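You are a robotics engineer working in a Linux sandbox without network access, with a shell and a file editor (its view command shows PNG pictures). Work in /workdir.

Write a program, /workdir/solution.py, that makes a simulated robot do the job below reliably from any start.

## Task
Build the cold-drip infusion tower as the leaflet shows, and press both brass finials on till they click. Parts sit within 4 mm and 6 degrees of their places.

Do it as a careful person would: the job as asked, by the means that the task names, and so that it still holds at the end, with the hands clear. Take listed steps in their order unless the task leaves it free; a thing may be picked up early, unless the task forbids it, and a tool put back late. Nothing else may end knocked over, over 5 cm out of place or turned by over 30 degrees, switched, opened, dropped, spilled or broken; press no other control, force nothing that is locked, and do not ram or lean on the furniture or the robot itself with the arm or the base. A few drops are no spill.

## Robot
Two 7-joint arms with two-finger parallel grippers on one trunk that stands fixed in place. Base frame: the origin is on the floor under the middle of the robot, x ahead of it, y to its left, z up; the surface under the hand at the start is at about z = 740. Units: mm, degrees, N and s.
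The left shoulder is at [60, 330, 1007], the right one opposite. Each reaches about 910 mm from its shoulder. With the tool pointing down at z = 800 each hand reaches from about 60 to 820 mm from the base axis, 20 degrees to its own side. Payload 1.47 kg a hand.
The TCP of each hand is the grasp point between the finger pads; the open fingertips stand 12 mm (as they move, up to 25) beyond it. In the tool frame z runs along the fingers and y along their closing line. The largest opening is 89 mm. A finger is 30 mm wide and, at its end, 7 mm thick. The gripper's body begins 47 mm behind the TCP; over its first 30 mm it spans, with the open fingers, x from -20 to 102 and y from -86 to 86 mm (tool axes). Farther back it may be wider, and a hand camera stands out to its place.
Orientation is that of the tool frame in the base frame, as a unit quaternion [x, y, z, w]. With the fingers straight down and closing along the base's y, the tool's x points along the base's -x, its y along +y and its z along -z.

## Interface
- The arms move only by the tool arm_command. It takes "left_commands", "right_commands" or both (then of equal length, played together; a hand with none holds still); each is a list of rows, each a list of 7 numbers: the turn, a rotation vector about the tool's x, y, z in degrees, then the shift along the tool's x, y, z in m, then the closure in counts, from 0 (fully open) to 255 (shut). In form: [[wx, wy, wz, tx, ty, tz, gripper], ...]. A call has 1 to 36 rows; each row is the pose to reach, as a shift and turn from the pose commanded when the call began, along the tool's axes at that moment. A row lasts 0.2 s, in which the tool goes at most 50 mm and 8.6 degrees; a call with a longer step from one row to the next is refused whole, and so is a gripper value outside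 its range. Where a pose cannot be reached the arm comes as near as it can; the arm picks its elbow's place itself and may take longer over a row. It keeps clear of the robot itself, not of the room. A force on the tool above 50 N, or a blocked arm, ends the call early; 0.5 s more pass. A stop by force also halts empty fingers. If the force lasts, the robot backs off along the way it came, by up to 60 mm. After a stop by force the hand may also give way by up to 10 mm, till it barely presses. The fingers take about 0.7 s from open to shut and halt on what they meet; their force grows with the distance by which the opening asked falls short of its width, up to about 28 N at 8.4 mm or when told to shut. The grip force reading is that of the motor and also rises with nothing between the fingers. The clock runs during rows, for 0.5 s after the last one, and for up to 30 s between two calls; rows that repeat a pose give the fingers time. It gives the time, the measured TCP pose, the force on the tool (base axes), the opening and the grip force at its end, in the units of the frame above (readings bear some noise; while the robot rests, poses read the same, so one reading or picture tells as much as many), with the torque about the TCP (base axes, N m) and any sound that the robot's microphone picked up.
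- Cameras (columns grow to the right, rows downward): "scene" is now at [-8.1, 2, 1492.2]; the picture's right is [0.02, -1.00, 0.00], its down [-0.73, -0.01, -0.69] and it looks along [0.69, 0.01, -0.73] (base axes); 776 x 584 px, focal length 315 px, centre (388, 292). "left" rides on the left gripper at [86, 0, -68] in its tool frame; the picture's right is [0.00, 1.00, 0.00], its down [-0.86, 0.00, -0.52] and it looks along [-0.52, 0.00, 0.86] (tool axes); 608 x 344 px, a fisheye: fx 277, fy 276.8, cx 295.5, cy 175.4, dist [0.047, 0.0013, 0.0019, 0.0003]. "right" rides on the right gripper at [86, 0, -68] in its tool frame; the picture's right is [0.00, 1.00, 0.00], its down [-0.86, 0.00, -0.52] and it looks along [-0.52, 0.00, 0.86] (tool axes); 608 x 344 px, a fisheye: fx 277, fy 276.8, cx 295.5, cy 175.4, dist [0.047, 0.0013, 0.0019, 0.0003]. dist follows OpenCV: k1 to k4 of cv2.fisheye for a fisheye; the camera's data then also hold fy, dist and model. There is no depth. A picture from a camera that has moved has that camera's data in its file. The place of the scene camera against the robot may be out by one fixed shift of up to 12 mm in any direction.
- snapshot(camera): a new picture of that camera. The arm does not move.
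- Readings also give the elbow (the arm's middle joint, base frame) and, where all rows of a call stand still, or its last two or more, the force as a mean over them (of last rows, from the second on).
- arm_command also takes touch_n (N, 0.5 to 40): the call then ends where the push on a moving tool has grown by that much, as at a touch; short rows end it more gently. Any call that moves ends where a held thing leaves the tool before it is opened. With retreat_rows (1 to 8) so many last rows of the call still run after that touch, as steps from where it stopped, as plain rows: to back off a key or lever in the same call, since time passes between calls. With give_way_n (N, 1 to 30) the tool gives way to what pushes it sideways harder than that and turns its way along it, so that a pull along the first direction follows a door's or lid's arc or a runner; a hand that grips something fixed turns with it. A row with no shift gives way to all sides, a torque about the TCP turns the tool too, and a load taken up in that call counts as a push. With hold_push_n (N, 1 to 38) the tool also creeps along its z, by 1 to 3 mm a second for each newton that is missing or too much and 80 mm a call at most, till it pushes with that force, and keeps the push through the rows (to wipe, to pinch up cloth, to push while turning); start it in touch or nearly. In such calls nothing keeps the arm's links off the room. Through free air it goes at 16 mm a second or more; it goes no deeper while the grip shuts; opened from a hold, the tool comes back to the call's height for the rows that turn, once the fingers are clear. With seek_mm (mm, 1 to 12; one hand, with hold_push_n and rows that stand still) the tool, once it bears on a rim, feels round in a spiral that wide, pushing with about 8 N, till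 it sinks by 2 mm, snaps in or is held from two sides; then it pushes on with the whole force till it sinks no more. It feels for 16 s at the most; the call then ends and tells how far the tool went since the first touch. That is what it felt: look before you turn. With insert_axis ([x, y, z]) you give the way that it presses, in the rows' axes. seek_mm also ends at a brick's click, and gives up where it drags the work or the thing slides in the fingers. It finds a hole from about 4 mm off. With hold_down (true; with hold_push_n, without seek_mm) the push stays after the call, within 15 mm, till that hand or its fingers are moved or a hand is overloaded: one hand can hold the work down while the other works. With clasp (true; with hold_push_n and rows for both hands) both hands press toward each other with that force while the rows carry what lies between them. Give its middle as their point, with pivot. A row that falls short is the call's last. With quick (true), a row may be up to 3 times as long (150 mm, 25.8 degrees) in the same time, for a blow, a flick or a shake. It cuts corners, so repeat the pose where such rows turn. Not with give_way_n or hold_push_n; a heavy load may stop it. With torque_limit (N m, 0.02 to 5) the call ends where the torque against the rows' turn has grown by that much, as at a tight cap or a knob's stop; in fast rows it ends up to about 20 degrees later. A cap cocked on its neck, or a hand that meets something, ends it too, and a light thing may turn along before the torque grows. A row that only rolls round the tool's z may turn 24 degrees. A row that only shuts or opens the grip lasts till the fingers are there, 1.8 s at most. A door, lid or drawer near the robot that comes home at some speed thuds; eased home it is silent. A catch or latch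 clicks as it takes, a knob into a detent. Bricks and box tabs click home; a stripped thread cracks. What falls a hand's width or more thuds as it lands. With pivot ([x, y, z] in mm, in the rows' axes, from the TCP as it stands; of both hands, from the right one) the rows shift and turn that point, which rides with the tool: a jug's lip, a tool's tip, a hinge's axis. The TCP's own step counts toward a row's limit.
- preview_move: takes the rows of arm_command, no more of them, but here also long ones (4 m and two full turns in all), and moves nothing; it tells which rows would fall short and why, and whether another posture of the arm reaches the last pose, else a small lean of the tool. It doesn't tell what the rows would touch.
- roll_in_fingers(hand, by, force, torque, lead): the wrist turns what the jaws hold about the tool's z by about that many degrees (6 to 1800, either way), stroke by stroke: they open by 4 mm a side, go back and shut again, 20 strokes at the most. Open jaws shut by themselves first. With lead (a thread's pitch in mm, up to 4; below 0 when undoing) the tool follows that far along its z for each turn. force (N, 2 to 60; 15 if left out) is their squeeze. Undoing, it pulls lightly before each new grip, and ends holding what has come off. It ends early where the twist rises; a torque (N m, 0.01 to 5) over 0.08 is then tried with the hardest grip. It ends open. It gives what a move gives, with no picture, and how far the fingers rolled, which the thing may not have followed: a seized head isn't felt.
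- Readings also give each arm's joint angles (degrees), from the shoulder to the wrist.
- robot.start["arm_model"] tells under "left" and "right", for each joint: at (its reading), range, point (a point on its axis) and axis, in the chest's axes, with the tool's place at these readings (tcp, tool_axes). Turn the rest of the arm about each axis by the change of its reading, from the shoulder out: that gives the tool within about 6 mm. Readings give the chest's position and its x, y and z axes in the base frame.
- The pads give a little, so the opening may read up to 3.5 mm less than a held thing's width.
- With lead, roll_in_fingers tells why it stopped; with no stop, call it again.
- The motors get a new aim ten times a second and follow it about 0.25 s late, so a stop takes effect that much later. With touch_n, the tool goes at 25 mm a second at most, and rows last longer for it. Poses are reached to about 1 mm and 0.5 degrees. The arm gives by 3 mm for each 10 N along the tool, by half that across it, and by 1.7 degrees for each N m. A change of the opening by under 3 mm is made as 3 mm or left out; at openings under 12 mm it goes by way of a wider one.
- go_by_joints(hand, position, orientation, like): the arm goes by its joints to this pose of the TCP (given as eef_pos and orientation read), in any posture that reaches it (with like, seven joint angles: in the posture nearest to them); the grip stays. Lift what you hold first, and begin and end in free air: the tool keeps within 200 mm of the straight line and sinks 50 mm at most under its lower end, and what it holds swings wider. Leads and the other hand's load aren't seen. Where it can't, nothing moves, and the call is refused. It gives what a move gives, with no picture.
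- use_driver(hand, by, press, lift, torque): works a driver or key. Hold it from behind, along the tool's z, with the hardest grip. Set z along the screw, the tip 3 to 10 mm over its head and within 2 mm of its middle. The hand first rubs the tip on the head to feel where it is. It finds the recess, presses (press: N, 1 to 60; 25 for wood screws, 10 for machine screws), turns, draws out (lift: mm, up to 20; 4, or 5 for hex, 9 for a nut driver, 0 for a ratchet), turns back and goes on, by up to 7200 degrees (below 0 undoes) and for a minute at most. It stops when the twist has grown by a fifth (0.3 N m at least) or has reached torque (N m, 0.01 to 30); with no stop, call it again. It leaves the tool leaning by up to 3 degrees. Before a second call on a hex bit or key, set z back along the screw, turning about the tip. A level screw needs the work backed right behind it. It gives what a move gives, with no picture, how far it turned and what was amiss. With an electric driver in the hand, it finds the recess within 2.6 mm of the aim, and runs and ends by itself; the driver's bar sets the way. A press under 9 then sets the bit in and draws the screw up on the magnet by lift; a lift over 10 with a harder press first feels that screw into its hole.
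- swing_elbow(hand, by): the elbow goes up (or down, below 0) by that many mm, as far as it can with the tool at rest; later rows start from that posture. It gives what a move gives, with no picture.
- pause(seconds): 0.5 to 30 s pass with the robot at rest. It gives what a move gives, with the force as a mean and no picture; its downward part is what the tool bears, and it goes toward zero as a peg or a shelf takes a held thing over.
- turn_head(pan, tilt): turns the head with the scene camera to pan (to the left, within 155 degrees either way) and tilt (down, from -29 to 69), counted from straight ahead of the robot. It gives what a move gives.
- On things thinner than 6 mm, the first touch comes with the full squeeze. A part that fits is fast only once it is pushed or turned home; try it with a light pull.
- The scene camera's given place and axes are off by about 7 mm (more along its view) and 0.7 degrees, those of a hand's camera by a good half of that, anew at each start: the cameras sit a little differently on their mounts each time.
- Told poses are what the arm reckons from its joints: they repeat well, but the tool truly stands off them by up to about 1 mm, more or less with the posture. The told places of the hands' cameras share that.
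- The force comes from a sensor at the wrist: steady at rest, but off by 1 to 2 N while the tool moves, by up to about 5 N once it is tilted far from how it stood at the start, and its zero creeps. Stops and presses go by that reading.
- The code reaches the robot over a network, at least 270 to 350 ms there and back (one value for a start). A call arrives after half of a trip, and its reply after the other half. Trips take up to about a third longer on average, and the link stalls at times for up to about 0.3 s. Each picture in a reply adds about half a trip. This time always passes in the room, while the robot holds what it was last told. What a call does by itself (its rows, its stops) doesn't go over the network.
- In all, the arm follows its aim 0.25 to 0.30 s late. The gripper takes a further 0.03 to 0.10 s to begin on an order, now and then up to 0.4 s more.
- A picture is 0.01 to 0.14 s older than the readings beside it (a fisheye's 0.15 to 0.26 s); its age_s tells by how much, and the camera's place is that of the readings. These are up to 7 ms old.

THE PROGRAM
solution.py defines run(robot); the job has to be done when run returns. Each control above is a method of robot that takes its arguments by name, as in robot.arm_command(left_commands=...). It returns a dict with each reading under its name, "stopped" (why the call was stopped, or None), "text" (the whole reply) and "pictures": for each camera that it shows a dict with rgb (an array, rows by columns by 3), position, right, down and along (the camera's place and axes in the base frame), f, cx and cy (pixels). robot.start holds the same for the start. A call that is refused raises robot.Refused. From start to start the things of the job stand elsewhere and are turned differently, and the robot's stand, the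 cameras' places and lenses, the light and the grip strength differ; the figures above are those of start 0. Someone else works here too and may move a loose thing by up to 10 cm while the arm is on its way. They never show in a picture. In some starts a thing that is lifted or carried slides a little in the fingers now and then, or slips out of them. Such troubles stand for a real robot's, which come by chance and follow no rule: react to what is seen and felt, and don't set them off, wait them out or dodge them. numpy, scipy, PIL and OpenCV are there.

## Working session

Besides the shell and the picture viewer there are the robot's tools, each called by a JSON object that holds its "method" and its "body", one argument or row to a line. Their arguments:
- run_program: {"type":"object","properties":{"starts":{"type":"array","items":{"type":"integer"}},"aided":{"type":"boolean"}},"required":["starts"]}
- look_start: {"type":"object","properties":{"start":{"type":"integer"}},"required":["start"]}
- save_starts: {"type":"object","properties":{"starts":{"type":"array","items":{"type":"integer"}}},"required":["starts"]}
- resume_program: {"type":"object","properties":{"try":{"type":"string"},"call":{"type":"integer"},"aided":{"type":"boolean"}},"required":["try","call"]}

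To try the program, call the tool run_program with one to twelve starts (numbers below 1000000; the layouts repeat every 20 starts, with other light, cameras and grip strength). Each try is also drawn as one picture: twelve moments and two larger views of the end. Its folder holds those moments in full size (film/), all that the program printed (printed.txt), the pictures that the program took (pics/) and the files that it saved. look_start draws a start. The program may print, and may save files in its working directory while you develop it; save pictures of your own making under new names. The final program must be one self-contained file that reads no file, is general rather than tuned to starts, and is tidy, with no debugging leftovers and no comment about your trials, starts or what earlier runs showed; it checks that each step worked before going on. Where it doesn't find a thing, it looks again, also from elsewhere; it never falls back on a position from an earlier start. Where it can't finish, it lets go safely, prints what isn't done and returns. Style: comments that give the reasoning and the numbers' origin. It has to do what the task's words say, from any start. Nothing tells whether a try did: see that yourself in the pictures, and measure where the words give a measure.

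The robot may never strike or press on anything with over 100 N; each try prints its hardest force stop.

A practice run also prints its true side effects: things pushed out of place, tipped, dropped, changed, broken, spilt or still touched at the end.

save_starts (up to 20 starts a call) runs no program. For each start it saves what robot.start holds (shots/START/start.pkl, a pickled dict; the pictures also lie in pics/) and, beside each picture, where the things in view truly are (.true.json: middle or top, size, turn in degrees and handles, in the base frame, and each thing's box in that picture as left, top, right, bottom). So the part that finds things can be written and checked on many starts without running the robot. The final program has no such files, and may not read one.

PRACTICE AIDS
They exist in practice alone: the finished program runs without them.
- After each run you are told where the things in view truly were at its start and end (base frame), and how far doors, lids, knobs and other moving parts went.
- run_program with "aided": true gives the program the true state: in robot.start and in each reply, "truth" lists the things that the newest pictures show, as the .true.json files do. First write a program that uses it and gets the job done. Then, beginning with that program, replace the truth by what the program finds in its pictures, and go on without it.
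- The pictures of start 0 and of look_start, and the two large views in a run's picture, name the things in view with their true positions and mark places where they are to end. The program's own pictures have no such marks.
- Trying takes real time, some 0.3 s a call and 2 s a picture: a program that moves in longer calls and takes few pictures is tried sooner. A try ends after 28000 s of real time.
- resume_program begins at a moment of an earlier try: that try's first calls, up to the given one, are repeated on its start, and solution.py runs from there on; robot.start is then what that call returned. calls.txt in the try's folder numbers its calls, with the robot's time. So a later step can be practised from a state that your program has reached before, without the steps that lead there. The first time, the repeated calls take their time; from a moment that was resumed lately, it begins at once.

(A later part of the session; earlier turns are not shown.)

{"method": "run_program", "body": {
  "starts": [20,34],
  "aided": true
}}

```text
start 20: the program ran to its end; ended at 158 s after 80 calls; force stops 0; side effects: none; picture: runs/014_start20/film.png
truly, at the start (base frame, mm): tower base middle [564.0, -40.0, 753.0], turned -88.0 degrees; long post middle [679.0, 235.0, 832.0], turned -83.0 degrees; short post middle [690.0, 136.0, 801.0], turned -83.0 degrees; ring shelf middle [425.0, 235.0, 746.0], turned -80.0 degrees; long post middle [684.0, 186.0, 832.0], turned -83.0 degrees; short post middle [696.0, 86.0, 801.0], turned -83.0 degrees; ring shelf middle [568.0, 363.0, 746.0], turned -77.0 degrees; infusion chamber middle [685.0, -231.0, 808.0], turned -91.0 degrees; steel filter middle [581.0, -188.0, 783.0], turned -160.0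 degrees; drip reservoir middle [706.0, -7.0, 784.0], turned -15.0 degrees; wooden lid middle [560.0, -276.0, 753.0], turned 81.0 degrees; catch flask middle [453.0, -246.0, 773.0], turned -146.0 degrees; brass finial middle [406.0, -27.0, 751.0], turned -162.0 degrees; brass finial middle [559.0, 135.0, 751.0], turned 170.0 degrees; glassware holder middle [684.0, -276.0, 757.0], turned -91.0 degrees; post holder middle [687.0, 161.0, 753.0], turned -83.0 degrees
truly, at the end (base frame, mm): tower base middle [564.0, -40.0, 753.0], turned -88.0 degrees; long post middle [566.0, -104.0, 832.0], turned -38.0 degrees; short post middle [690.0, 136.0, 801.0], turned -83.0 degrees; ring shelf middle [425.0, 235.0, 746.0], turned -80.0 degrees; long post middle [684.0, 186.0, 832.0], turned -83.0 degrees; short post middle [696.0, 86.0, 801.0], turned -83.0 degrees; ring shelf middle [568.0, 363.0, 746.0], turned -77.0 degrees; infusion chamber middle [685.0, -231.0, 808.0], turned -91.0 degrees; steel filter middle [581.0, -188.0, 783.0], turned -160.0 degrees; drip reservoir middle [706.0, -7.0, 784.0], turned -15.0 degrees; wooden lid middle [560.0, -276.0, 753.0], turned 81.0 degrees; catch flask middle [564.0, -40.0, 790.0], turned -115.0 degrees; brass finial middle [406.0, -27.0, 751.0], turned -162.0 degrees; brass finial middle [559.0, 135.0, 751.0], turned 170.0 degrees; glassware holder middle [684.0, -276.0, 757.0], turned -91.0 degrees; infusion tower leaflet middle [860.0, -8.0, 873.0], turned -92.0 degrees
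  0.5] lean 0.6/0
   grip 21.6 [-0.1 -0.3 -0.4  1.3 -0.5 -0.6]
PLACE 16 0 [ 14.  13.  10. 108.  -3.  60.  -7.]
    route right 2 short 0 ends [25. 21.]
   held 0.75 [ 0.1  0.  -0.   0.5  1.  -1.2] before err[-1.2 -0.6 -0.7] lean 0.2/0 after err[-0.3 -1.1  0.5] lean 0.1/0
   base 0.75 err[ 0.8 -0.1  0. ] lean 0.0/0 dyaw -0.3
   over [0.8 0.4 0.2]
   down short 1.2 True [ 0.4  0.6 -0.3] 21.2 []
   set 0.76 [-1.7 -1.  -0.   2.  -2.7 -1.4] fit err[ 1.   0.5 -1. ] lean 2.0/0 seat err[ 0.7 -0.   0.5] lean 0.0/0
solution.py:936: RuntimeWarning: invalid value encountered in scalar divide
  pose = pose @ turn(np.degrees(np.arctan(line[1] / line[0])) * Z)
  r = _umath_linalg.det(a, signature=signature)
Traceback (most recent call last):
  File "solution.py", line 1242, in run
    _run(log)
    ~~~~^^^^^
  File "solution.py", line 1201, in run
    builder.pick(seat)
    ~~~~~~~~~~~~^^^^^^
  File "solution.py", line 1100, in pick
    options = [(self.plan_pick(seat, part, arm), part, arm)
                ~~~~~~~~~~~~~~^^^^^^^^^^^^^^^^^
  File "solution.py", line 1091, in plan_pick
    placing[key] = self.plan_place(room, seat, [inverse(grasp)])[0][0]
                   ~~~~~~~~~~~~~~~^^^^^^^^^^^^^^^^^^^^^^^^^^^^^^
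  File "solution.py", line 1070, in plan_place
    postures, costs = rate_moves(room, chains, HOLDS[seat.shape].release)
                      ~~~~~~~~~~^^^^^^^^^^^^^^^^^^^^^^^^^^^^^^^^^^^^^^^^^
  File "solution.py", line 899, in rate_moves
    joints, fine = arm.solve(chains[:, 0])
                   ~~~~~~~~~^^^^^^^^^^^^^^
  File "solution.py", line 178, in solve
    spin = Rotation.from_matrix(poses[busy, :3, :3] @ np.swapaxes(tool[:, :3, :3], 1, 2))
  File "scipy/spatial/transform/_rotation.pyx", line 1159, in scipy.spatial.transform._rotation.Rotation.from_matrix
numpy.linalg.LinAlgError: SVD did not converge

calls 80 cpu 27

start 34: the program ran to its end; ended at 166 s after 82 calls; force stops 0; side effects: none; picture: runs/014_start34/film.png
truly, at the start (base frame, mm): tower base middle [528.0, 6.0, 753.0], turned -74.0 degrees; long post middle [691.0, 292.0, 832.0], turned -91.0 degrees; short post middle [689.0, 192.0, 801.0], turned -91.0 degrees; ring shelf middle [417.0, 250.0, 746.0], turned -151.0 degrees; long post middle [690.0, 242.0, 832.0], turned -91.0 degrees; short post middle [688.0, 142.0, 801.0], turned -91.0 degrees; ring shelf middle [576.0, 264.0, 746.0], turned -89.0 degrees; infusion chamber middle [707.0, -159.0, 808.0], turned -106.0 degrees; steel filter middle [604.0, -384.0, 783.0], turned -73.0 degrees; drip reservoir middle [488.0, -175.0, 784.0], turned -54.0 degrees; wooden lid middle [402.0, -273.0, 753.0], turned 115.0 degrees; catch flask middle [484.0, -416.0, 773.0], turned -110.0 degrees; brass finial middle [406.0, -131.0, 751.0], turned -108.0 degrees; brass finial middle [573.0, -251.0, 751.0], turned 3.0 degrees; post holder middle [689.0, 217.0, 753.0], turned -91.0 degrees
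truly, at the end (base frame, mm): tower base middle [528.0, 6.0, 753.0], turned -74.0 degrees; long post middle [545.0, -56.0, 832.0], turned -61.0 degrees; short post middle [689.0, 192.0, 801.0], turned -91.0 degrees; ring shelf middle [417.0, 250.0, 746.0], turned -151.0 degrees; long post middle [690.0, 242.0, 832.0], turned -91.0 degrees; short post middle [688.0, 142.0, 801.0], turned -91.0 degrees; ring shelf middle [576.0, 264.0, 746.0], turned -89.0 degrees; infusion chamber middle [707.0, -159.0, 808.0], turned -106.0 degrees; steel filter middle [604.0, -384.0, 783.0], turned -73.0 degrees; drip reservoir middle [488.0, -175.0, 784.0], turned -54.0 degrees; wooden lid middle [402.0, -273.0, 753.0], turned 115.0 degrees; catch flask middle [528.0, 5.0, 790.0], turned -50.0 degrees; brass finial middle [406.0, -131.0, 751.0], turned -108.0 degrees; brass finial middle [573.0, -251.0, 751.0], turned 3.0 degrees; glassware holder middle [694.0, -203.0, 757.0], turned -106.0 degrees; post holder middle [689.0, 217.0, 753.0], turned -91.0 degrees
0.5] lean 0.2/0
   grip 21.6 [ 0.2  0.1 -0.3  1.4  1.  -1.9]
PLACE 15 345 [ 20.  13.  10. 107.  -3.  60.  -0.]
    route right 2 short 0 ends [25. 21.]
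   held 0.72 [ 0.5  0.4 -0.  -0.5  1.2  0.3] before err[-1.   0.4  0.1] lean 0.0/0 after err[-0.8 -0.4 -0.2] lean 0.6/0
   base 0.74 err[-0.1  0.5  0. ] lean 0.0/0 dyaw -0.1
   over [ 0.2  0.2 -0.2]
   down short 0.0 True [-0.3  0.   0.1] 21.6 []
   set 0.73 [-1.7 -0.7  0.   1.1 -2.4 -1.2] fit err[ 0.4  1.1 -0.8] lean 1.8/0 seat err[0.4 1.  0.5] lean 0.0/0
solution.py:936: RuntimeWarning: invalid value encountered in scalar divide
  pose = pose @ turn(np.degrees(np.arctan(line[1] / line[0])) * Z)
  r = _umath_linalg.det(a, signature=signature)
Traceback (most recent call last):
  File "solution.py", line 1242, in run
    _run(log)
    ~~~~^^^^^
  File "solution.py", line 1201, in run
    builder.pick(seat)
    ~~~~~~~~~~~~^^^^^^
  File "solution.py", line 1100, in pick
    options = [(self.plan_pick(seat, part, arm), part, arm)
                ~~~~~~~~~~~~~~^^^^^^^^^^^^^^^^^
  File "solution.py", line 1091, in plan_pick
    placing[key] = self.plan_place(room, seat, [inverse(grasp)])[0][0]
                   ~~~~~~~~~~~~~~~^^^^^^^^^^^^^^^^^^^^^^^^^^^^^^
  File "solution.py", line 1070, in plan_place
    postures, costs = rate_moves(room, chains, HOLDS[seat.shape].release)
                      ~~~~~~~~~~^^^^^^^^^^^^^^^^^^^^^^^^^^^^^^^^^^^^^^^^^
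  File "solution.py", line 899, in rate_moves
    joints, fine = arm.solve(chains[:, 0])
                   ~~~~~~~~~^^^^^^^^^^^^^^
  File "solution.py", line 178, in solve
    spin = Rotation.from_matrix(poses[busy, :3, :3] @ np.swapaxes(tool[:, :3, :3], 1, 2))
  File "scipy/spatial/transform/_rotation.pyx", line 1159, in scipy.spatial.transform._rotation.Rotation.from_matrix
numpy.linalg.LinAlgError: SVD did not converge

calls 82 cpu 26
```

```bash
cd /workdir && cat runs/014_start20/printed.txt | head -80 && wc -l src/*
```

```text
  survey ring shelf [np.float64(0.72), np.float64(0.71)] err[-0.1  0.4  0. ] lean 0.0/0 dyaw -0.5
  survey ring shelf [np.float64(0.72), np.float64(0.71)] err[-0.1  0.4  0. ] lean 0.0/0 dyaw -0.5
  survey long post [np.float64(0.51), np.float64(0.47)] err[0.  0.3 0.5] lean 0.1/0
  survey long post [np.float64(0.51), np.float64(0.47)] err[0.  0.3 0.5] lean 0.1/0
  survey short post [np.float64(0.43), np.float64(0.41)] err[0.1 0.6 0.5] lean 0.2/0
  survey short post [np.float64(0.43), np.float64(0.41)] err[0.1 0.6 0.5] lean 0.2/0
  survey wooden lid [np.float64(0.57), np.float64(0.22)] err[ 0.8 -0.6  0.5] lean 0.1/0
  survey finial [np.float64(0.43), np.float64(0.42)] err[-0.4  0.4  0.1] lean 88.5/89
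  survey finial [np.float64(0.38), np.float64(0.37)] err[ 0.4  0.3 -0.1] lean 88.9/89
  survey steel filter [np.float64(0.33), np.float64(0.07)] err[ 0.4 -0.6  0. ] lean 0.3/0
  survey infusion chamber [np.float64(0.3), np.float64(0.11)] err[1.6 0.2 0. ] lean 0.4/0
  survey drip reservoir [np.float64(0.24), np.float64(0.09)] err[0.1 0.  0.5] lean 0.2/0
  survey catch flask [np.float64(0.2), np.float64(0.08)] err[ 0.4 -0.2  0. ] lean 0.2/0
PICK catch flask right [60, 57] (0, 0, array([  2.,   0.,  10., 141.,  -0.,  39.,  12.]))
   look 0.35 moved [ 0.3 -0.1  0. ] err[ 0.7 -0.2  0. ] lean 0.7/0
   look 0.24 moved [-0.8  0.3  0. ] err[-0.1  0.1  0. ] lean 0.8/0
   grip 55.6 [-0.2 -0.2  0.   0.6  0.3 -0.2]
PLACE 39 300 [ 21.  26.  10. 107.  -6.  47.   2.]
   held 0.29 [-0.1 -2.2 -0.   1.9  0.3 -2.7] before err[ 0.1 -0.3  0.1] lean 0.1/1 after err[2.2 0.7 2.7] lean 2.3/1
   base 0.68 err[ 0.9 -0.1  0. ] lean 0.0/0 dyaw -0.2
   over [ 0.  -0.7  0.6]
   down short 0.9 True [-0.6 -0.1 -0.7] 55.6 []
   set 0.37 [-0.2 -0.2  0.   0.5 -0.3 -0.3] fit err[1.1 0.4 2.7] lean 0.3/0 seat err[ 0.9 -0.1  3. ] lean 0.0/0
PICK long post left [38, None, 38, None] (285, 0, array([  2.,  33.,  10.,  76.,  -6.,  72., -63.]))
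   look 0.63 moved [-0.4 -1.3 -0. ] err[-0.4 -1.   0.5] lean 0.1/0
   look 0.45 moved [-0.3  0.5 -0. ] err[-0.7 -0.5  0.5] lean 0.1/0
   grip 21.6 [-0.1  0.1 -0.1  0.8  0.  -0.2]
PLACE 16 315 [23. 19. 10. 99. -4. 62.  6.]
    route left 2 short 0 ends [24.6 21. ]
   held 0.73 [ 0.5 -0.2  0.   0.5  0.7 -1.6] before err[ 1.2 -1.  -1.2] lean 0.2/0 after err[ 1.4 -1.5  0.5] lean 0.6/0
   base 0.79 err[ 0.3 -0.6  0. ] lean 0.0/0 dyaw -0.2
   over [0.7 0.8 0.9]
   down short 1.4 True [1.  0.4 0.2] 21.2 []
   set 0.77 [-1.4  0.7  0.  -2.  -3.  -2.3] fit err[ 1.3 -1.6 -1.8] lean 1.6/0 seat err[ 0.3 -0.7  0.5] lean 0.0/0
PICK long post right [33, 32] (300, 0, array([28., 30., 10., 80., -5., 71.,  6.]))
   look 0.75 moved [-0.3 -0.1  0. ] err[-0.  -0.7  0.5] lean 0.4/0
   look 0.74 moved [-0.1 -0.1  0. ] err[-0.1 -0.9  0.5] lean 0.6/0
   grip 21.6 [-0.1 -0.3 -0.4  1.3 -0.5 -0.6]
PLACE 16 0 [ 14.  13.  10. 108.  -3.  60.  -7.]
    route right 2 short 0 ends [25. 21.]
   held 0.75 [ 0.1  0.  -0.   0.5  1.  -1.2] before err[-1.2 -0.6 -0.7] lean 0.2/0 after err[-0.3 -1.1  0.5] lean 0.1/0
   base 0.75 err[ 0.8 -0.1  0. ] lean 0.0/0 dyaw -0.3
   over [0.8 0.4 0.2]
   down short 1.2 True [ 0.4  0.6 -0.3] 21.2 []
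   set 0.76 [-1.7 -1.  -0.   2.  -2.7 -1.4] fit err[ 1.   0.5 -1. ] lean 2.0/0 seat err[ 0.7 -0.   0.5] lean 0.0/0
solution.py:936: RuntimeWarning: invalid value encountered in scalar divide
  pose = pose @ turn(np.degrees(np.arctan(line[1] / line[0])) * Z)
numpy/linalg/_linalg.py:2431: RuntimeWarning: invalid value encountered in det
  r = _umath_linalg.det(a, signature=signature)
Traceback (most recent call last):
  File "solution.py", line 1242, in run
    _run(log)
    ~~~~^^^^^
  File "solution.py", line 1201, in run
    builder.pick(seat)
    ~~~~~~~~~~~~^^^^^^
  File "solution.py", line 1100, in pick
    options = [(self.plan_pick(seat, part, arm), part, arm)
                ~~~~~~~~~~~~~~^^^^^^^^^^^^^^^^^
  File "solution.py", line 1091, in plan_pick
    placing[key] = self.plan_place(room, seat, [inverse(grasp)])[0][0]
                   ~~~~~~~~~~~~~~~^^^^^^^^^^^^^^^^^^^^^^^^^^^^^^
  File "solution.py", line 1070, in plan_place
    postures, costs = rate_moves(room, chains, HOLDS[seat.shape].release)
                      ~~~~~~~~~~^^^^^^^^^^^^^^^^^^^^^^^^^^^^^^^^^^^^^^^^^
  File "solution.py", line 899, in rate_moves
    joints, fine = arm.solve(chains[:, 0])
                   ~~~~~~~~~^^^^^^^^^^^^^^
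  File "solution.py", line 178, in solve
    spin = Rotation.from_matrix(poses[busy, :3, :3] @ np.swapaxes(tool[:, :3, :3], 1, 2))
  File "scipy/spatial/transform/_rotation.pyx", line 1159, in scipy.spatial.transform._rotation.Rotation.from_matrix
numpy.linalg.LinAlgError: SVD did not converge

calls 80 cpu 27
   80 src/a_base.py
  151 src/b_arm.py
  190 src/c_shapes.py
  151 src/d_view.py
  184 src/e_find.py
  157 src/f_plan.py
  291 src/g_job.py
   44 src/z_dev.py
 1248 total
```

```bash
cd /workdir && cat src/a_base.py src/b_arm.py src/c_shapes.py
```

```text
"""Builds the cold-drip infusion tower.

The hand cameras survey the table and are calibrated on the tower's base. Each
part is then found by its colours, measured by its edges, picked up with a grasp
that suits both ends of its way, measured again in the fingers, set down by feel
and checked. Units: mm, degrees, N. Poses are 4x4 matrices in the base frame.
"""
import itertools

import cv2
import numpy as np
from scipy import ndimage
from scipy.spatial import cKDTree
from scipy.spatial.transform import Rotation

TABLE = 740.0  # height of the work surface, from the task
X, Y, Z = np.eye(3)
SIDE = {"left": 1, "right": -1}  # sign of y on each hand's own side


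class Trouble(Exception):
    """A step went wrong in a way that a new look and a new attempt may mend."""


# ------------------------------------------------------------------ geometry

def shift(vector):
    pose = np.eye(4)
    pose[:3, 3] = vector
    return pose


def turn(vector):
    """Rotation about the origin by a rotation vector in degrees."""
    pose = np.eye(4)
    pose[:3, :3] = cv2.Rodrigues(np.radians(np.asarray(vector, float)))[0]
    return pose


def apply(pose, points):
    """Points carried by a pose; a stack of poses gives a stack of point sets."""
    return points @ np.swapaxes(pose[..., :3, :3], -1, -2) + pose[..., None, :3, 3]


def inverse(pose):
    return np.linalg.inv(pose)


def norm(vectors):
    return np.linalg.norm(vectors, axis=-1)


def unit(vectors):
    return vectors / np.maximum(norm(vectors), 1e-9)[..., None]


def angle(a, b):
    return np.degrees(np.arccos(np.clip(np.sum(unit(a) * unit(b), axis=-1), -1, 1)))


def difference(a, b):
    """Pose b as seen from pose a: rotation vector in degrees, and shift."""
    step = inverse(a) @ b
    return Rotation.from_matrix(step[..., :3, :3]).as_rotvec(degrees=True), step[..., :3, 3]


def tool_pose(position, yaw, tilt=0.0):
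    """Fingers down with the camera towards `yaw`, their tips swung `tilt` to that side."""
    return shift(position) @ turn(yaw * Z) @ turn(-tilt * Y) @ turn(180 * X)


def thin_out(points, cell):
    """Indices of one point in each cube of the given size."""
    return np.unique(np.round(points / cell), axis=0, return_index=True)[1]


def upright_along(axis):
    """The least rotation that takes the z axis to the given direction."""
    return turn(unit(np.cross(Z, axis) + 1e-8 * X) * angle(Z, axis))


# ------------------------------------------------------------------ the arms

def fingertip(width):
    """How far the fingertips stand beyond the TCP.

    The fingers swing on 55 mm links; this gives the task's 12 mm when they are
    open and about 25 mm when they are nearly shut.
    """
    return np.sqrt(55 ** 2 - (width / 2 - 9) ** 2) - 30


def hand_spheres(width):
    """Spheres (x, y, z, radius) in the tool frame that cover a hand at this opening."""
    tip, half = fingertip(width), width / 2
    # A finger is 30 wide, 7 thick at its end and 13.5 behind that; its links bulge 41 out.
    finger = [(x, half + 3.5, tip - 3.5, 4) for x in (-11.5, -4, 4, 11.5)]
    finger += [(x, half + 7, tip - back, 7) for x in (-9, 0, 9) for back in (14, 25, 36)]
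    finger += [(0, half + 14, tip - 48, 14), (0, half + 26, tip - 64, 16), (0, half / 2 + 26, -72, 20)]
    body = [(0, -22, -72, 25), (0, 0, -72, 25), (0, 22, -72, 25), (0, -12, -108, 39), (0, 12, -108, 39),
            (0, 0, -145, 45), (0, 0, -190, 50), (97, 0, -68, 31), (62, 0, -98, 24)]
    return np.array([(x, s * y, z, r) for x, y, z, r in finger for s in (1, -1)] + body)


class Arm:
    """One arm: its kinematics, from the robot's own model, and its movements."""

    # Joint bounds for planning. The third joint is held so that the elbow leans a little
    # inwards, away from any wall. The others stay so far from their stops, and from the
    # straight elbow and wrist, that rows can be followed without a swing of the elbow.
    LOW = np.array([-120, -75, 10, 38, -140, 8, -140])
    HIGH = np.array([120, 100, 10, 165, 140, 150, 140])

    def __init__(self, robot, name):
        self.robot, self.name = robot, name
        self.reading = robot.start
        self.closure = 0
        model = robot.start["arm_model"][name]
        chest = shift(robot.start["chest position"])
        chest[:3, :3] = np.transpose(robot.start["chest axes"])
        self.zero = np.array(model["at"], float)
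        self.pivots = apply(chest, np.array(model["point"], float))
        self.axes = unit(np.array(model["axis"]) @ chest[:3, :3].T)
        tool = shift(model["tcp"])
        tool[:3, :3] = Rotation.from_matrix(np.transpose(model["tool_axes"])).as_matrix()
        self.tool = chest @ tool

    def read(self, what):
        return np.array(self.reading[f"{self.name}_{what}"], float)

    @property
    def pose(self):
        pose = shift(self.read("eef_pos"))
        pose[:3, :3] = Rotation.from_quat(self.read("orientation")).as_matrix()
        return pose

    @property
    def joints(self):
        return self.read("joint angles")

    @property
    def width(self):
        return float(self.read("width"))

    def forward(self, joints):
        """Tool poses, and each joint's pivot and axis, for rows of joint angles."""
        angles = np.radians(np.atleast_2d(joints) - self.zero)
        chain = np.tile(np.eye(4), (len(angles), 1, 1))
        pivots, axes = [], []
        for pivot, axis, a in zip(self.pivots, self.axes, angles.T):
            pivots.append(chain[:, :3, :3] @ pivot + chain[:, :3, 3])
            axes.append(chain[:, :3, :3] @ axis)
            cross = np.zeros((4, 4))
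            cross[:3, :3] = np.cross(np.eye(3), axis)
            cross[:3, 3] = np.cross(pivot, axis)
            chain = chain @ (np.eye(4) + np.sin(a)[:, None, None] * cross
                             + (1 - np.cos(a))[:, None, None] * (cross @ cross))
        return chain @ self.tool, np.stack(pivots, 1), np.stack(axes, 1)

    def solve(self, poses, seeds=None):
        """Joint angles for a stack of tool poses, and which of them are reached."""
        if seeds is None:
            # Arm turned towards the wrist, and the hand rolled to its heading.
            wrist = poses[:, :3, 3] - 200 * poses[:, :3, 2] - self.pivots[0]
            azimuth = np.degrees(np.arctan2(wrist[:, 1], wrist[:, 0]))
            heading = np.degrees(np.arctan2(poses[:, 1, 0] + poses[:, 0, 1], poses[:, 0, 0] - poses[:, 1, 1]))
            sign = np.sign(self.axes[0, 2])
            seeds = np.tile([0.0, 5, 0, 105, 0, 70, 0], (len(poses), 1))
            seeds[:, 0] = sign * azimuth
            seeds[:, 6] = sign * ((azimuth - heading + 180) % 360 - 180)
        joints = np.clip(np.broadcast_to(seeds, (len(poses), 7)), self.LOW, self.HIGH)
        miss = np.full(len(poses), np.inf)
        for _ in range(40):
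            busy = miss > 0.2
            if not busy.any():
                break
            tool, pivots, axes = self.forward(joints[busy])
            spin = Rotation.from_matrix(poses[busy, :3, :3] @ np.swapaxes(tool[:, :3, :3], 1, 2))
            # A turn counts as the shift that it gives at the end of a 200 mm lever.
            error = np.hstack([poses[busy, :3, 3] - tool[:, :3, 3], 200 * spin.as_rotvec()])
            rates = np.concatenate([np.cross(axes, tool[:, None, :3, 3] - pivots), 200 * axes], 2)
            rates[:, 2] = 0
            damped = np.swapaxes(rates, 1, 2) @ rates + 60 * np.eye(6)
            step = np.degrees(rates @ np.linalg.solve(damped, error[..., None]))[..., 0]
            step *= 25 / np.maximum(abs(step).max(1, keepdims=True), 25)
            joints[busy] = np.clip(joints[busy] + step, self.LOW, self.HIGH)
            miss[busy] = norm(error)
        return joints, miss < 1

    def link_spheres(self, joints):
        """Centres and radii of spheres round the wrist, the forearm and the elbow.

        The joint housings stand out sideways, 115 mm at the elbow.
        """
        tool, pivots, _ = self.forward(joints)
        elbow, wrist = pivots[:, 3], pivots[:, 5]
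        centres = [tool[:, :3, 3] - 240 * tool[:, :3, 2]]
        centres += [wrist + (elbow - wrist) * k for k in (0, 0.25, 0.5, 0.75, 1)]
        return np.stack(centres, 1), np.array([65.0, 75, 75, 85, 105, 120])

    def command(self, poses, **options):
        """Sends tool poses as rows; returns the reason if the call was stopped."""
        turns, shifts = difference(self.pose, np.array(poses))
        rows = [[*w, *(t / 1000), self.closure] for w, t in zip(turns.tolist(), shifts)]
        self.reading = self.robot.arm_command(**{f"{self.name}_commands": rows}, **options)
        return self.reading["stopped"]

    def line(self, goal, step=30.0, **options):
        """Moves straight to a pose, `step` mm a row, and lets the tool settle there."""
        start = self.pose
        spin, move = difference(start, goal)
        count = int(min(33, np.ceil(max(norm(move) / step, norm(spin) / 5, 1e-6))))
        poses = [start @ shift(move * k) @ turn(spin * k) for k in np.arange(1, count + 1) / count]
        return self.command(poses + [goal], **options)

    def swing(self, joints, pose=None):
        """Goes to a posture by the joints, each turning evenly from where it stands."""
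        if pose is None:
            pose = self.forward(joints)[0][0]
        self.reading = self.robot.go_by_joints(
            hand=self.name, position=pose[:3, 3].tolist(), like=joints.tolist(),
            orientation=Rotation.from_matrix(pose[:3, :3]).as_quat().tolist())
        if self.reading["stopped"]:
            raise Trouble(f"the {self.name} arm was {self.reading['stopped']}")

    def set_width(self, width, rows=3):
        """Opens or shuts the fingers; the 255 counts span the 89 mm evenly."""
        self.closure = int(np.clip(round((89 - width) / 89 * 255), 0, 255))
        if rows:
            self.command([self.pose] * rows)


# ------------------------------------------------------------------ the parts' shapes
# Each shape is a few simple pieces round the z axis, with z = 0 at its foot. A piece
# tells what lies inside it, which edges it shows to an eye, and points on its skin.

def ring(radius, z, spacing):
    """Points on a circle round the z axis, and their tangents."""
    a = np.linspace(0, 2 * np.pi, max(8, int(2 * np.pi * radius / spacing)), endpoint=False)
    return (np.column_stack([radius * np.cos(a), radius * np.sin(a), np.full(len(a), z)]),
            np.column_stack([-np.sin(a), np.cos(a), 0 * a]))


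class Round:
    """A cylinder, cone or tube from height z0 to z1."""

    def __init__(self, material, z0, z1, r0, r1=None, bore=0.0, rims=(0, 1)):
        self.material, self.bore, self.rims = material, bore, rims
        self.z, self.r = (z0, z1), (r0, r0 if r1 is None else r1)

    def depth(self, points):
        radius, z = np.hypot(points[..., 0], points[..., 1]), points[..., 2]
        depth = np.minimum(np.interp(z, self.z, self.r) - radius, np.minimum(z - self.z[0], self.z[1] - z))
        return np.minimum(depth, radius - self.bore) if self.bore else depth

    def edges(self, eye, spacing):
        edges = [ring(r, self.z[end], spacing) for end in self.rims for r in (self.r[end], self.bore) if r]
        slope = (self.r[1] - self.r[0]) / (self.z[1] - self.z[0])
        # The two lines along which the sight grazes the side.
        graze = (self.r[0] + slope * (eye[2] - self.z[0])) / max(np.hypot(eye[0], eye[1]), 1e-6)
        if abs(graze) < 1:
            z = np.arange(self.z[0] + spacing / 2, self.z[1], spacing)
            for a in np.arctan2(eye[1], eye[0]) + np.arccos(graze) * np.array([1, -1]):
                out = np.array([np.cos(a), np.sin(a), 0])
                edges.append((np.outer(np.interp(z, self.z, self.r), out) + np.outer(z, Z),
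                              np.tile(unit(slope * out + Z), (len(z), 1))))
        return edges

    def skin(self):
        heights = np.linspace(*self.z, int((self.z[1] - self.z[0]) / 4) + 2)
        rings = [(np.interp(z, self.z, self.r), z) for z in heights]
        if self.material != "glass":
            rings += [(r, z) for z, top in zip(self.z, self.r) for r in np.arange(top - 3, self.bore, -4)]
        return np.vstack([ring(r, z, 4)[0] for r, z in rings])


class Ball:
    def __init__(self, material, z, radius):
        self.material, self.centre, self.radius = material, z * Z, radius

    def depth(self, points):
        return self.radius - norm(points - self.centre)

    def edges(self, eye, spacing):
        sight = eye - self.centre
        ahead = self.radius ** 2 / norm(sight)
        points, tangents = ring(np.sqrt(max(self.radius ** 2 - ahead ** 2, 1)), ahead, spacing)
        facing = upright_along(sight)[:3, :3]
        return [(points @ facing.T + self.centre, tangents @ facing.T)]

    def skin(self):
        return np.vstack([ring(self.radius * np.sin(a), self.radius * np.cos(a), 4)[0]
                          for a in np.linspace(0.2, np.pi - 0.2, 9)]) + self.centre


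class Plate:
    """A flat piece; `inside` gives how far points (x, y) lie within its outline."""

    def __init__(self, material, thickness, inside, rims=(0, 1)):
        self.material, self.thickness, self.inside, self.rims = material, thickness, inside, rims
        grid = np.mgrid[-110.1:110:0.5, -70.1:70:0.5].reshape(2, -1).T
        near = grid[abs(inside(grid)) < 0.25]
        inward = np.column_stack([inside(near + d) - inside(near - d) for d in np.eye(2) / 100])
        self.outline = np.pad(near - unit(inward) * inside(near)[:, None], ((0, 0), (0, 1)))
        self.tangents = np.cross(Z, np.pad(unit(inward), ((0, 0), (0, 1))))

    def depth(self, points):
        return np.minimum(self.inside(points[..., :2]), np.minimum(points[..., 2], self.thickness - points[..., 2]))

    def edges(self, eye, spacing):
        some = thin_out(self.outline, spacing)
        return [(self.outline[some] + end * self.thickness * Z, self.tangents[some]) for end in self.rims]

    def skin(self):
        face = np.mgrid[-110:110:4.0, -70:70:4.0, 0:1].reshape(3, -1).T
        face = face[self.inside(face[:, :2]) > 0]
        rim = self.outline[thin_out(self.outline, 4)]
        return np.vstack([face, face + self.thickness * Z] + [rim + z * Z for z in np.linspace(0, self.thickness, 4)])


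POST_PITCH = 64.0  # from the tower's middle to each post


def slab(xy, length, width, corner):
    beyond = abs(xy) - [length / 2 - corner, width / 2 - corner]
    return corner - norm(np.maximum(beyond, 0)) - np.minimum(beyond.max(-1), 0)


def holes(xy, middle, post):
    return np.minimum(norm(xy) - middle, norm(abs(xy) - [POST_PITCH, 0]) - post)


class Shape:
    """`racked` is the foot's height in its holder; `tilts` are the ways it can lie on the table."""

    def __init__(self, name, pieces, tilts=(0,), racked=None):
        self.name, self.pieces, self.tilts, self.racked = name, pieces, tilts, racked
        skins = [piece.skin() for piece in pieces]
        self.skin = np.vstack(skins)
        self.materials = np.concatenate([[p.material] * len(s) for p, s in zip(pieces, skins)])
        self.height = self.skin[:, 2].max()
        self.centre = self.height / 2 * Z
        self.size = norm(self.skin - self.centre).max()
        self.flat = isinstance(pieces[0], Plate)

    def resting_poses(self):
        """Each way it can rest, with its centre over the origin."""
        poses = [] if self.racked is None else [shift((TABLE + self.racked) * Z)]
        for tilt in self.tilts:
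            pose = turn(tilt * Y) @ shift(-self.centre)
            pose = shift((TABLE - apply(pose, self.skin)[:, 2].min()) * Z) @ pose
            # Headings lie so close that no end of it is more than about 8 mm out.
            span = 180 if self.flat else 360 if tilt % 180 else 1
            poses += [turn(yaw * Z) @ pose for yaw in range(0, span, 10 if self.size > 60 else 20)]
        return poses

    def depth(self, points):
        return np.max([piece.depth(points) for piece in self.pieces], axis=0)

    def hides(self, points):
        """Which points lie inside an opaque piece."""
        inside = np.zeros(points.shape[:-1], bool)
        near = norm(points - self.centre) < self.size
        for piece in self.pieces:
            if piece.material != "glass":
                inside[near] |= piece.depth(points[near]) > 0.15
        return inside


# The sizes were measured on the parts. Rims that show no clear edge are left out.
BASE = Shape("base", [
    Plate("red", 26, lambda xy: np.minimum(slab(xy, 190, 120, 12), holes(xy, 29.3, 6.3)), rims=(1,))])
SHELF = Shape("ring shelf", [
    Plate("red", 12, lambda xy: np.minimum(np.maximum(slab(xy, 159, 31, 15.5), 38 - norm(xy)), holes(xy, 27, 6.5)))])
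LONG_POST = Shape("long post", [
    Round("brass", 0, 16, 6), Round("dark", 16, 29, 11), Round("dark", 29, 125, 9, rims=()),
    Round("dark", 125, 138, 11), Round("brass", 138, 165, 6)], tilts=(90,), racked=10)
SHORT_POST = Shape("short post", [
    Round("brass", 0, 19, 11), Round("dark", 19, 56, 9, rims=()), Round("dark", 56, 69, 11),
    Round("brass", 69, 95, 6)], tilts=(0, 90), racked=14)
FINIAL = Shape("finial", [Round("brass", 0, 14, 10.5), Ball("brass", 22, 11)], tilts=(0, 89))
FLASK = Shape("catch flask", [
    Round("glass", 0, 36, 28), Round("glass", 36, 55, 28, 17.5, rims=()),
    Round("glass", 62, 66, 21, rims=(1,))], tilts=(0, 90))
CHAMBER = Shape("infusion chamber", [
    Round("glass", 14, 96, 26, rims=(1,)), Round("brass", 70, 76, 30.5, bore=26)], tilts=(85, 180), racked=20)
RESERVOIR = Shape("drip reservoir", [
    Round("brass", 0, 22, 5), Round("glass", 24, 89, 25.5, rims=(1,)),
    Round("brass", 46, 52, 30.5, bore=25.5)], tilts=(0, 77, 98, 180))
FILTER = Shape("steel filter", [
    Round("steel", 0, 4, 22), Round("steel", 4, 72, 2, rims=()), Round("black", 72, 86, 7)], tilts=(0, 100))
LID = Shape("wooden lid", [
    Round("red", 0, 6, 22), Round("red", 6, 12, 27.5), Round("dark", 12, 27, 7, 9.5, rims=(1,))], tilts=(0, 140))


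class Thing:
    """A part and where it is believed to be; the pose is None while it is lost."""

    def __init__(self, shape, pose=None):
        self.shape, self.pose = shape, pose

    @property
    def centre(self):
        return apply(self.pose, self.shape.centre)[0]

    @property
    def skin(self):
        return apply(self.pose, self.shape.skin)

    def depth(self, points):
        return self.shape.depth(apply(inverse(self.pose), points))

    def overlaps(self, other):
        """Whether the two would have to share some room."""
        return (norm(self.centre - other.centre) < self.shape.size + other.shape.size
                and max((a.depth(b.skin[::4]) > 1.5).mean() for a, b in ((self, other), (other, self))) > 0.04)

    @property
    def lean(self):
        return angle(self.pose[:3, 2], Z)
```

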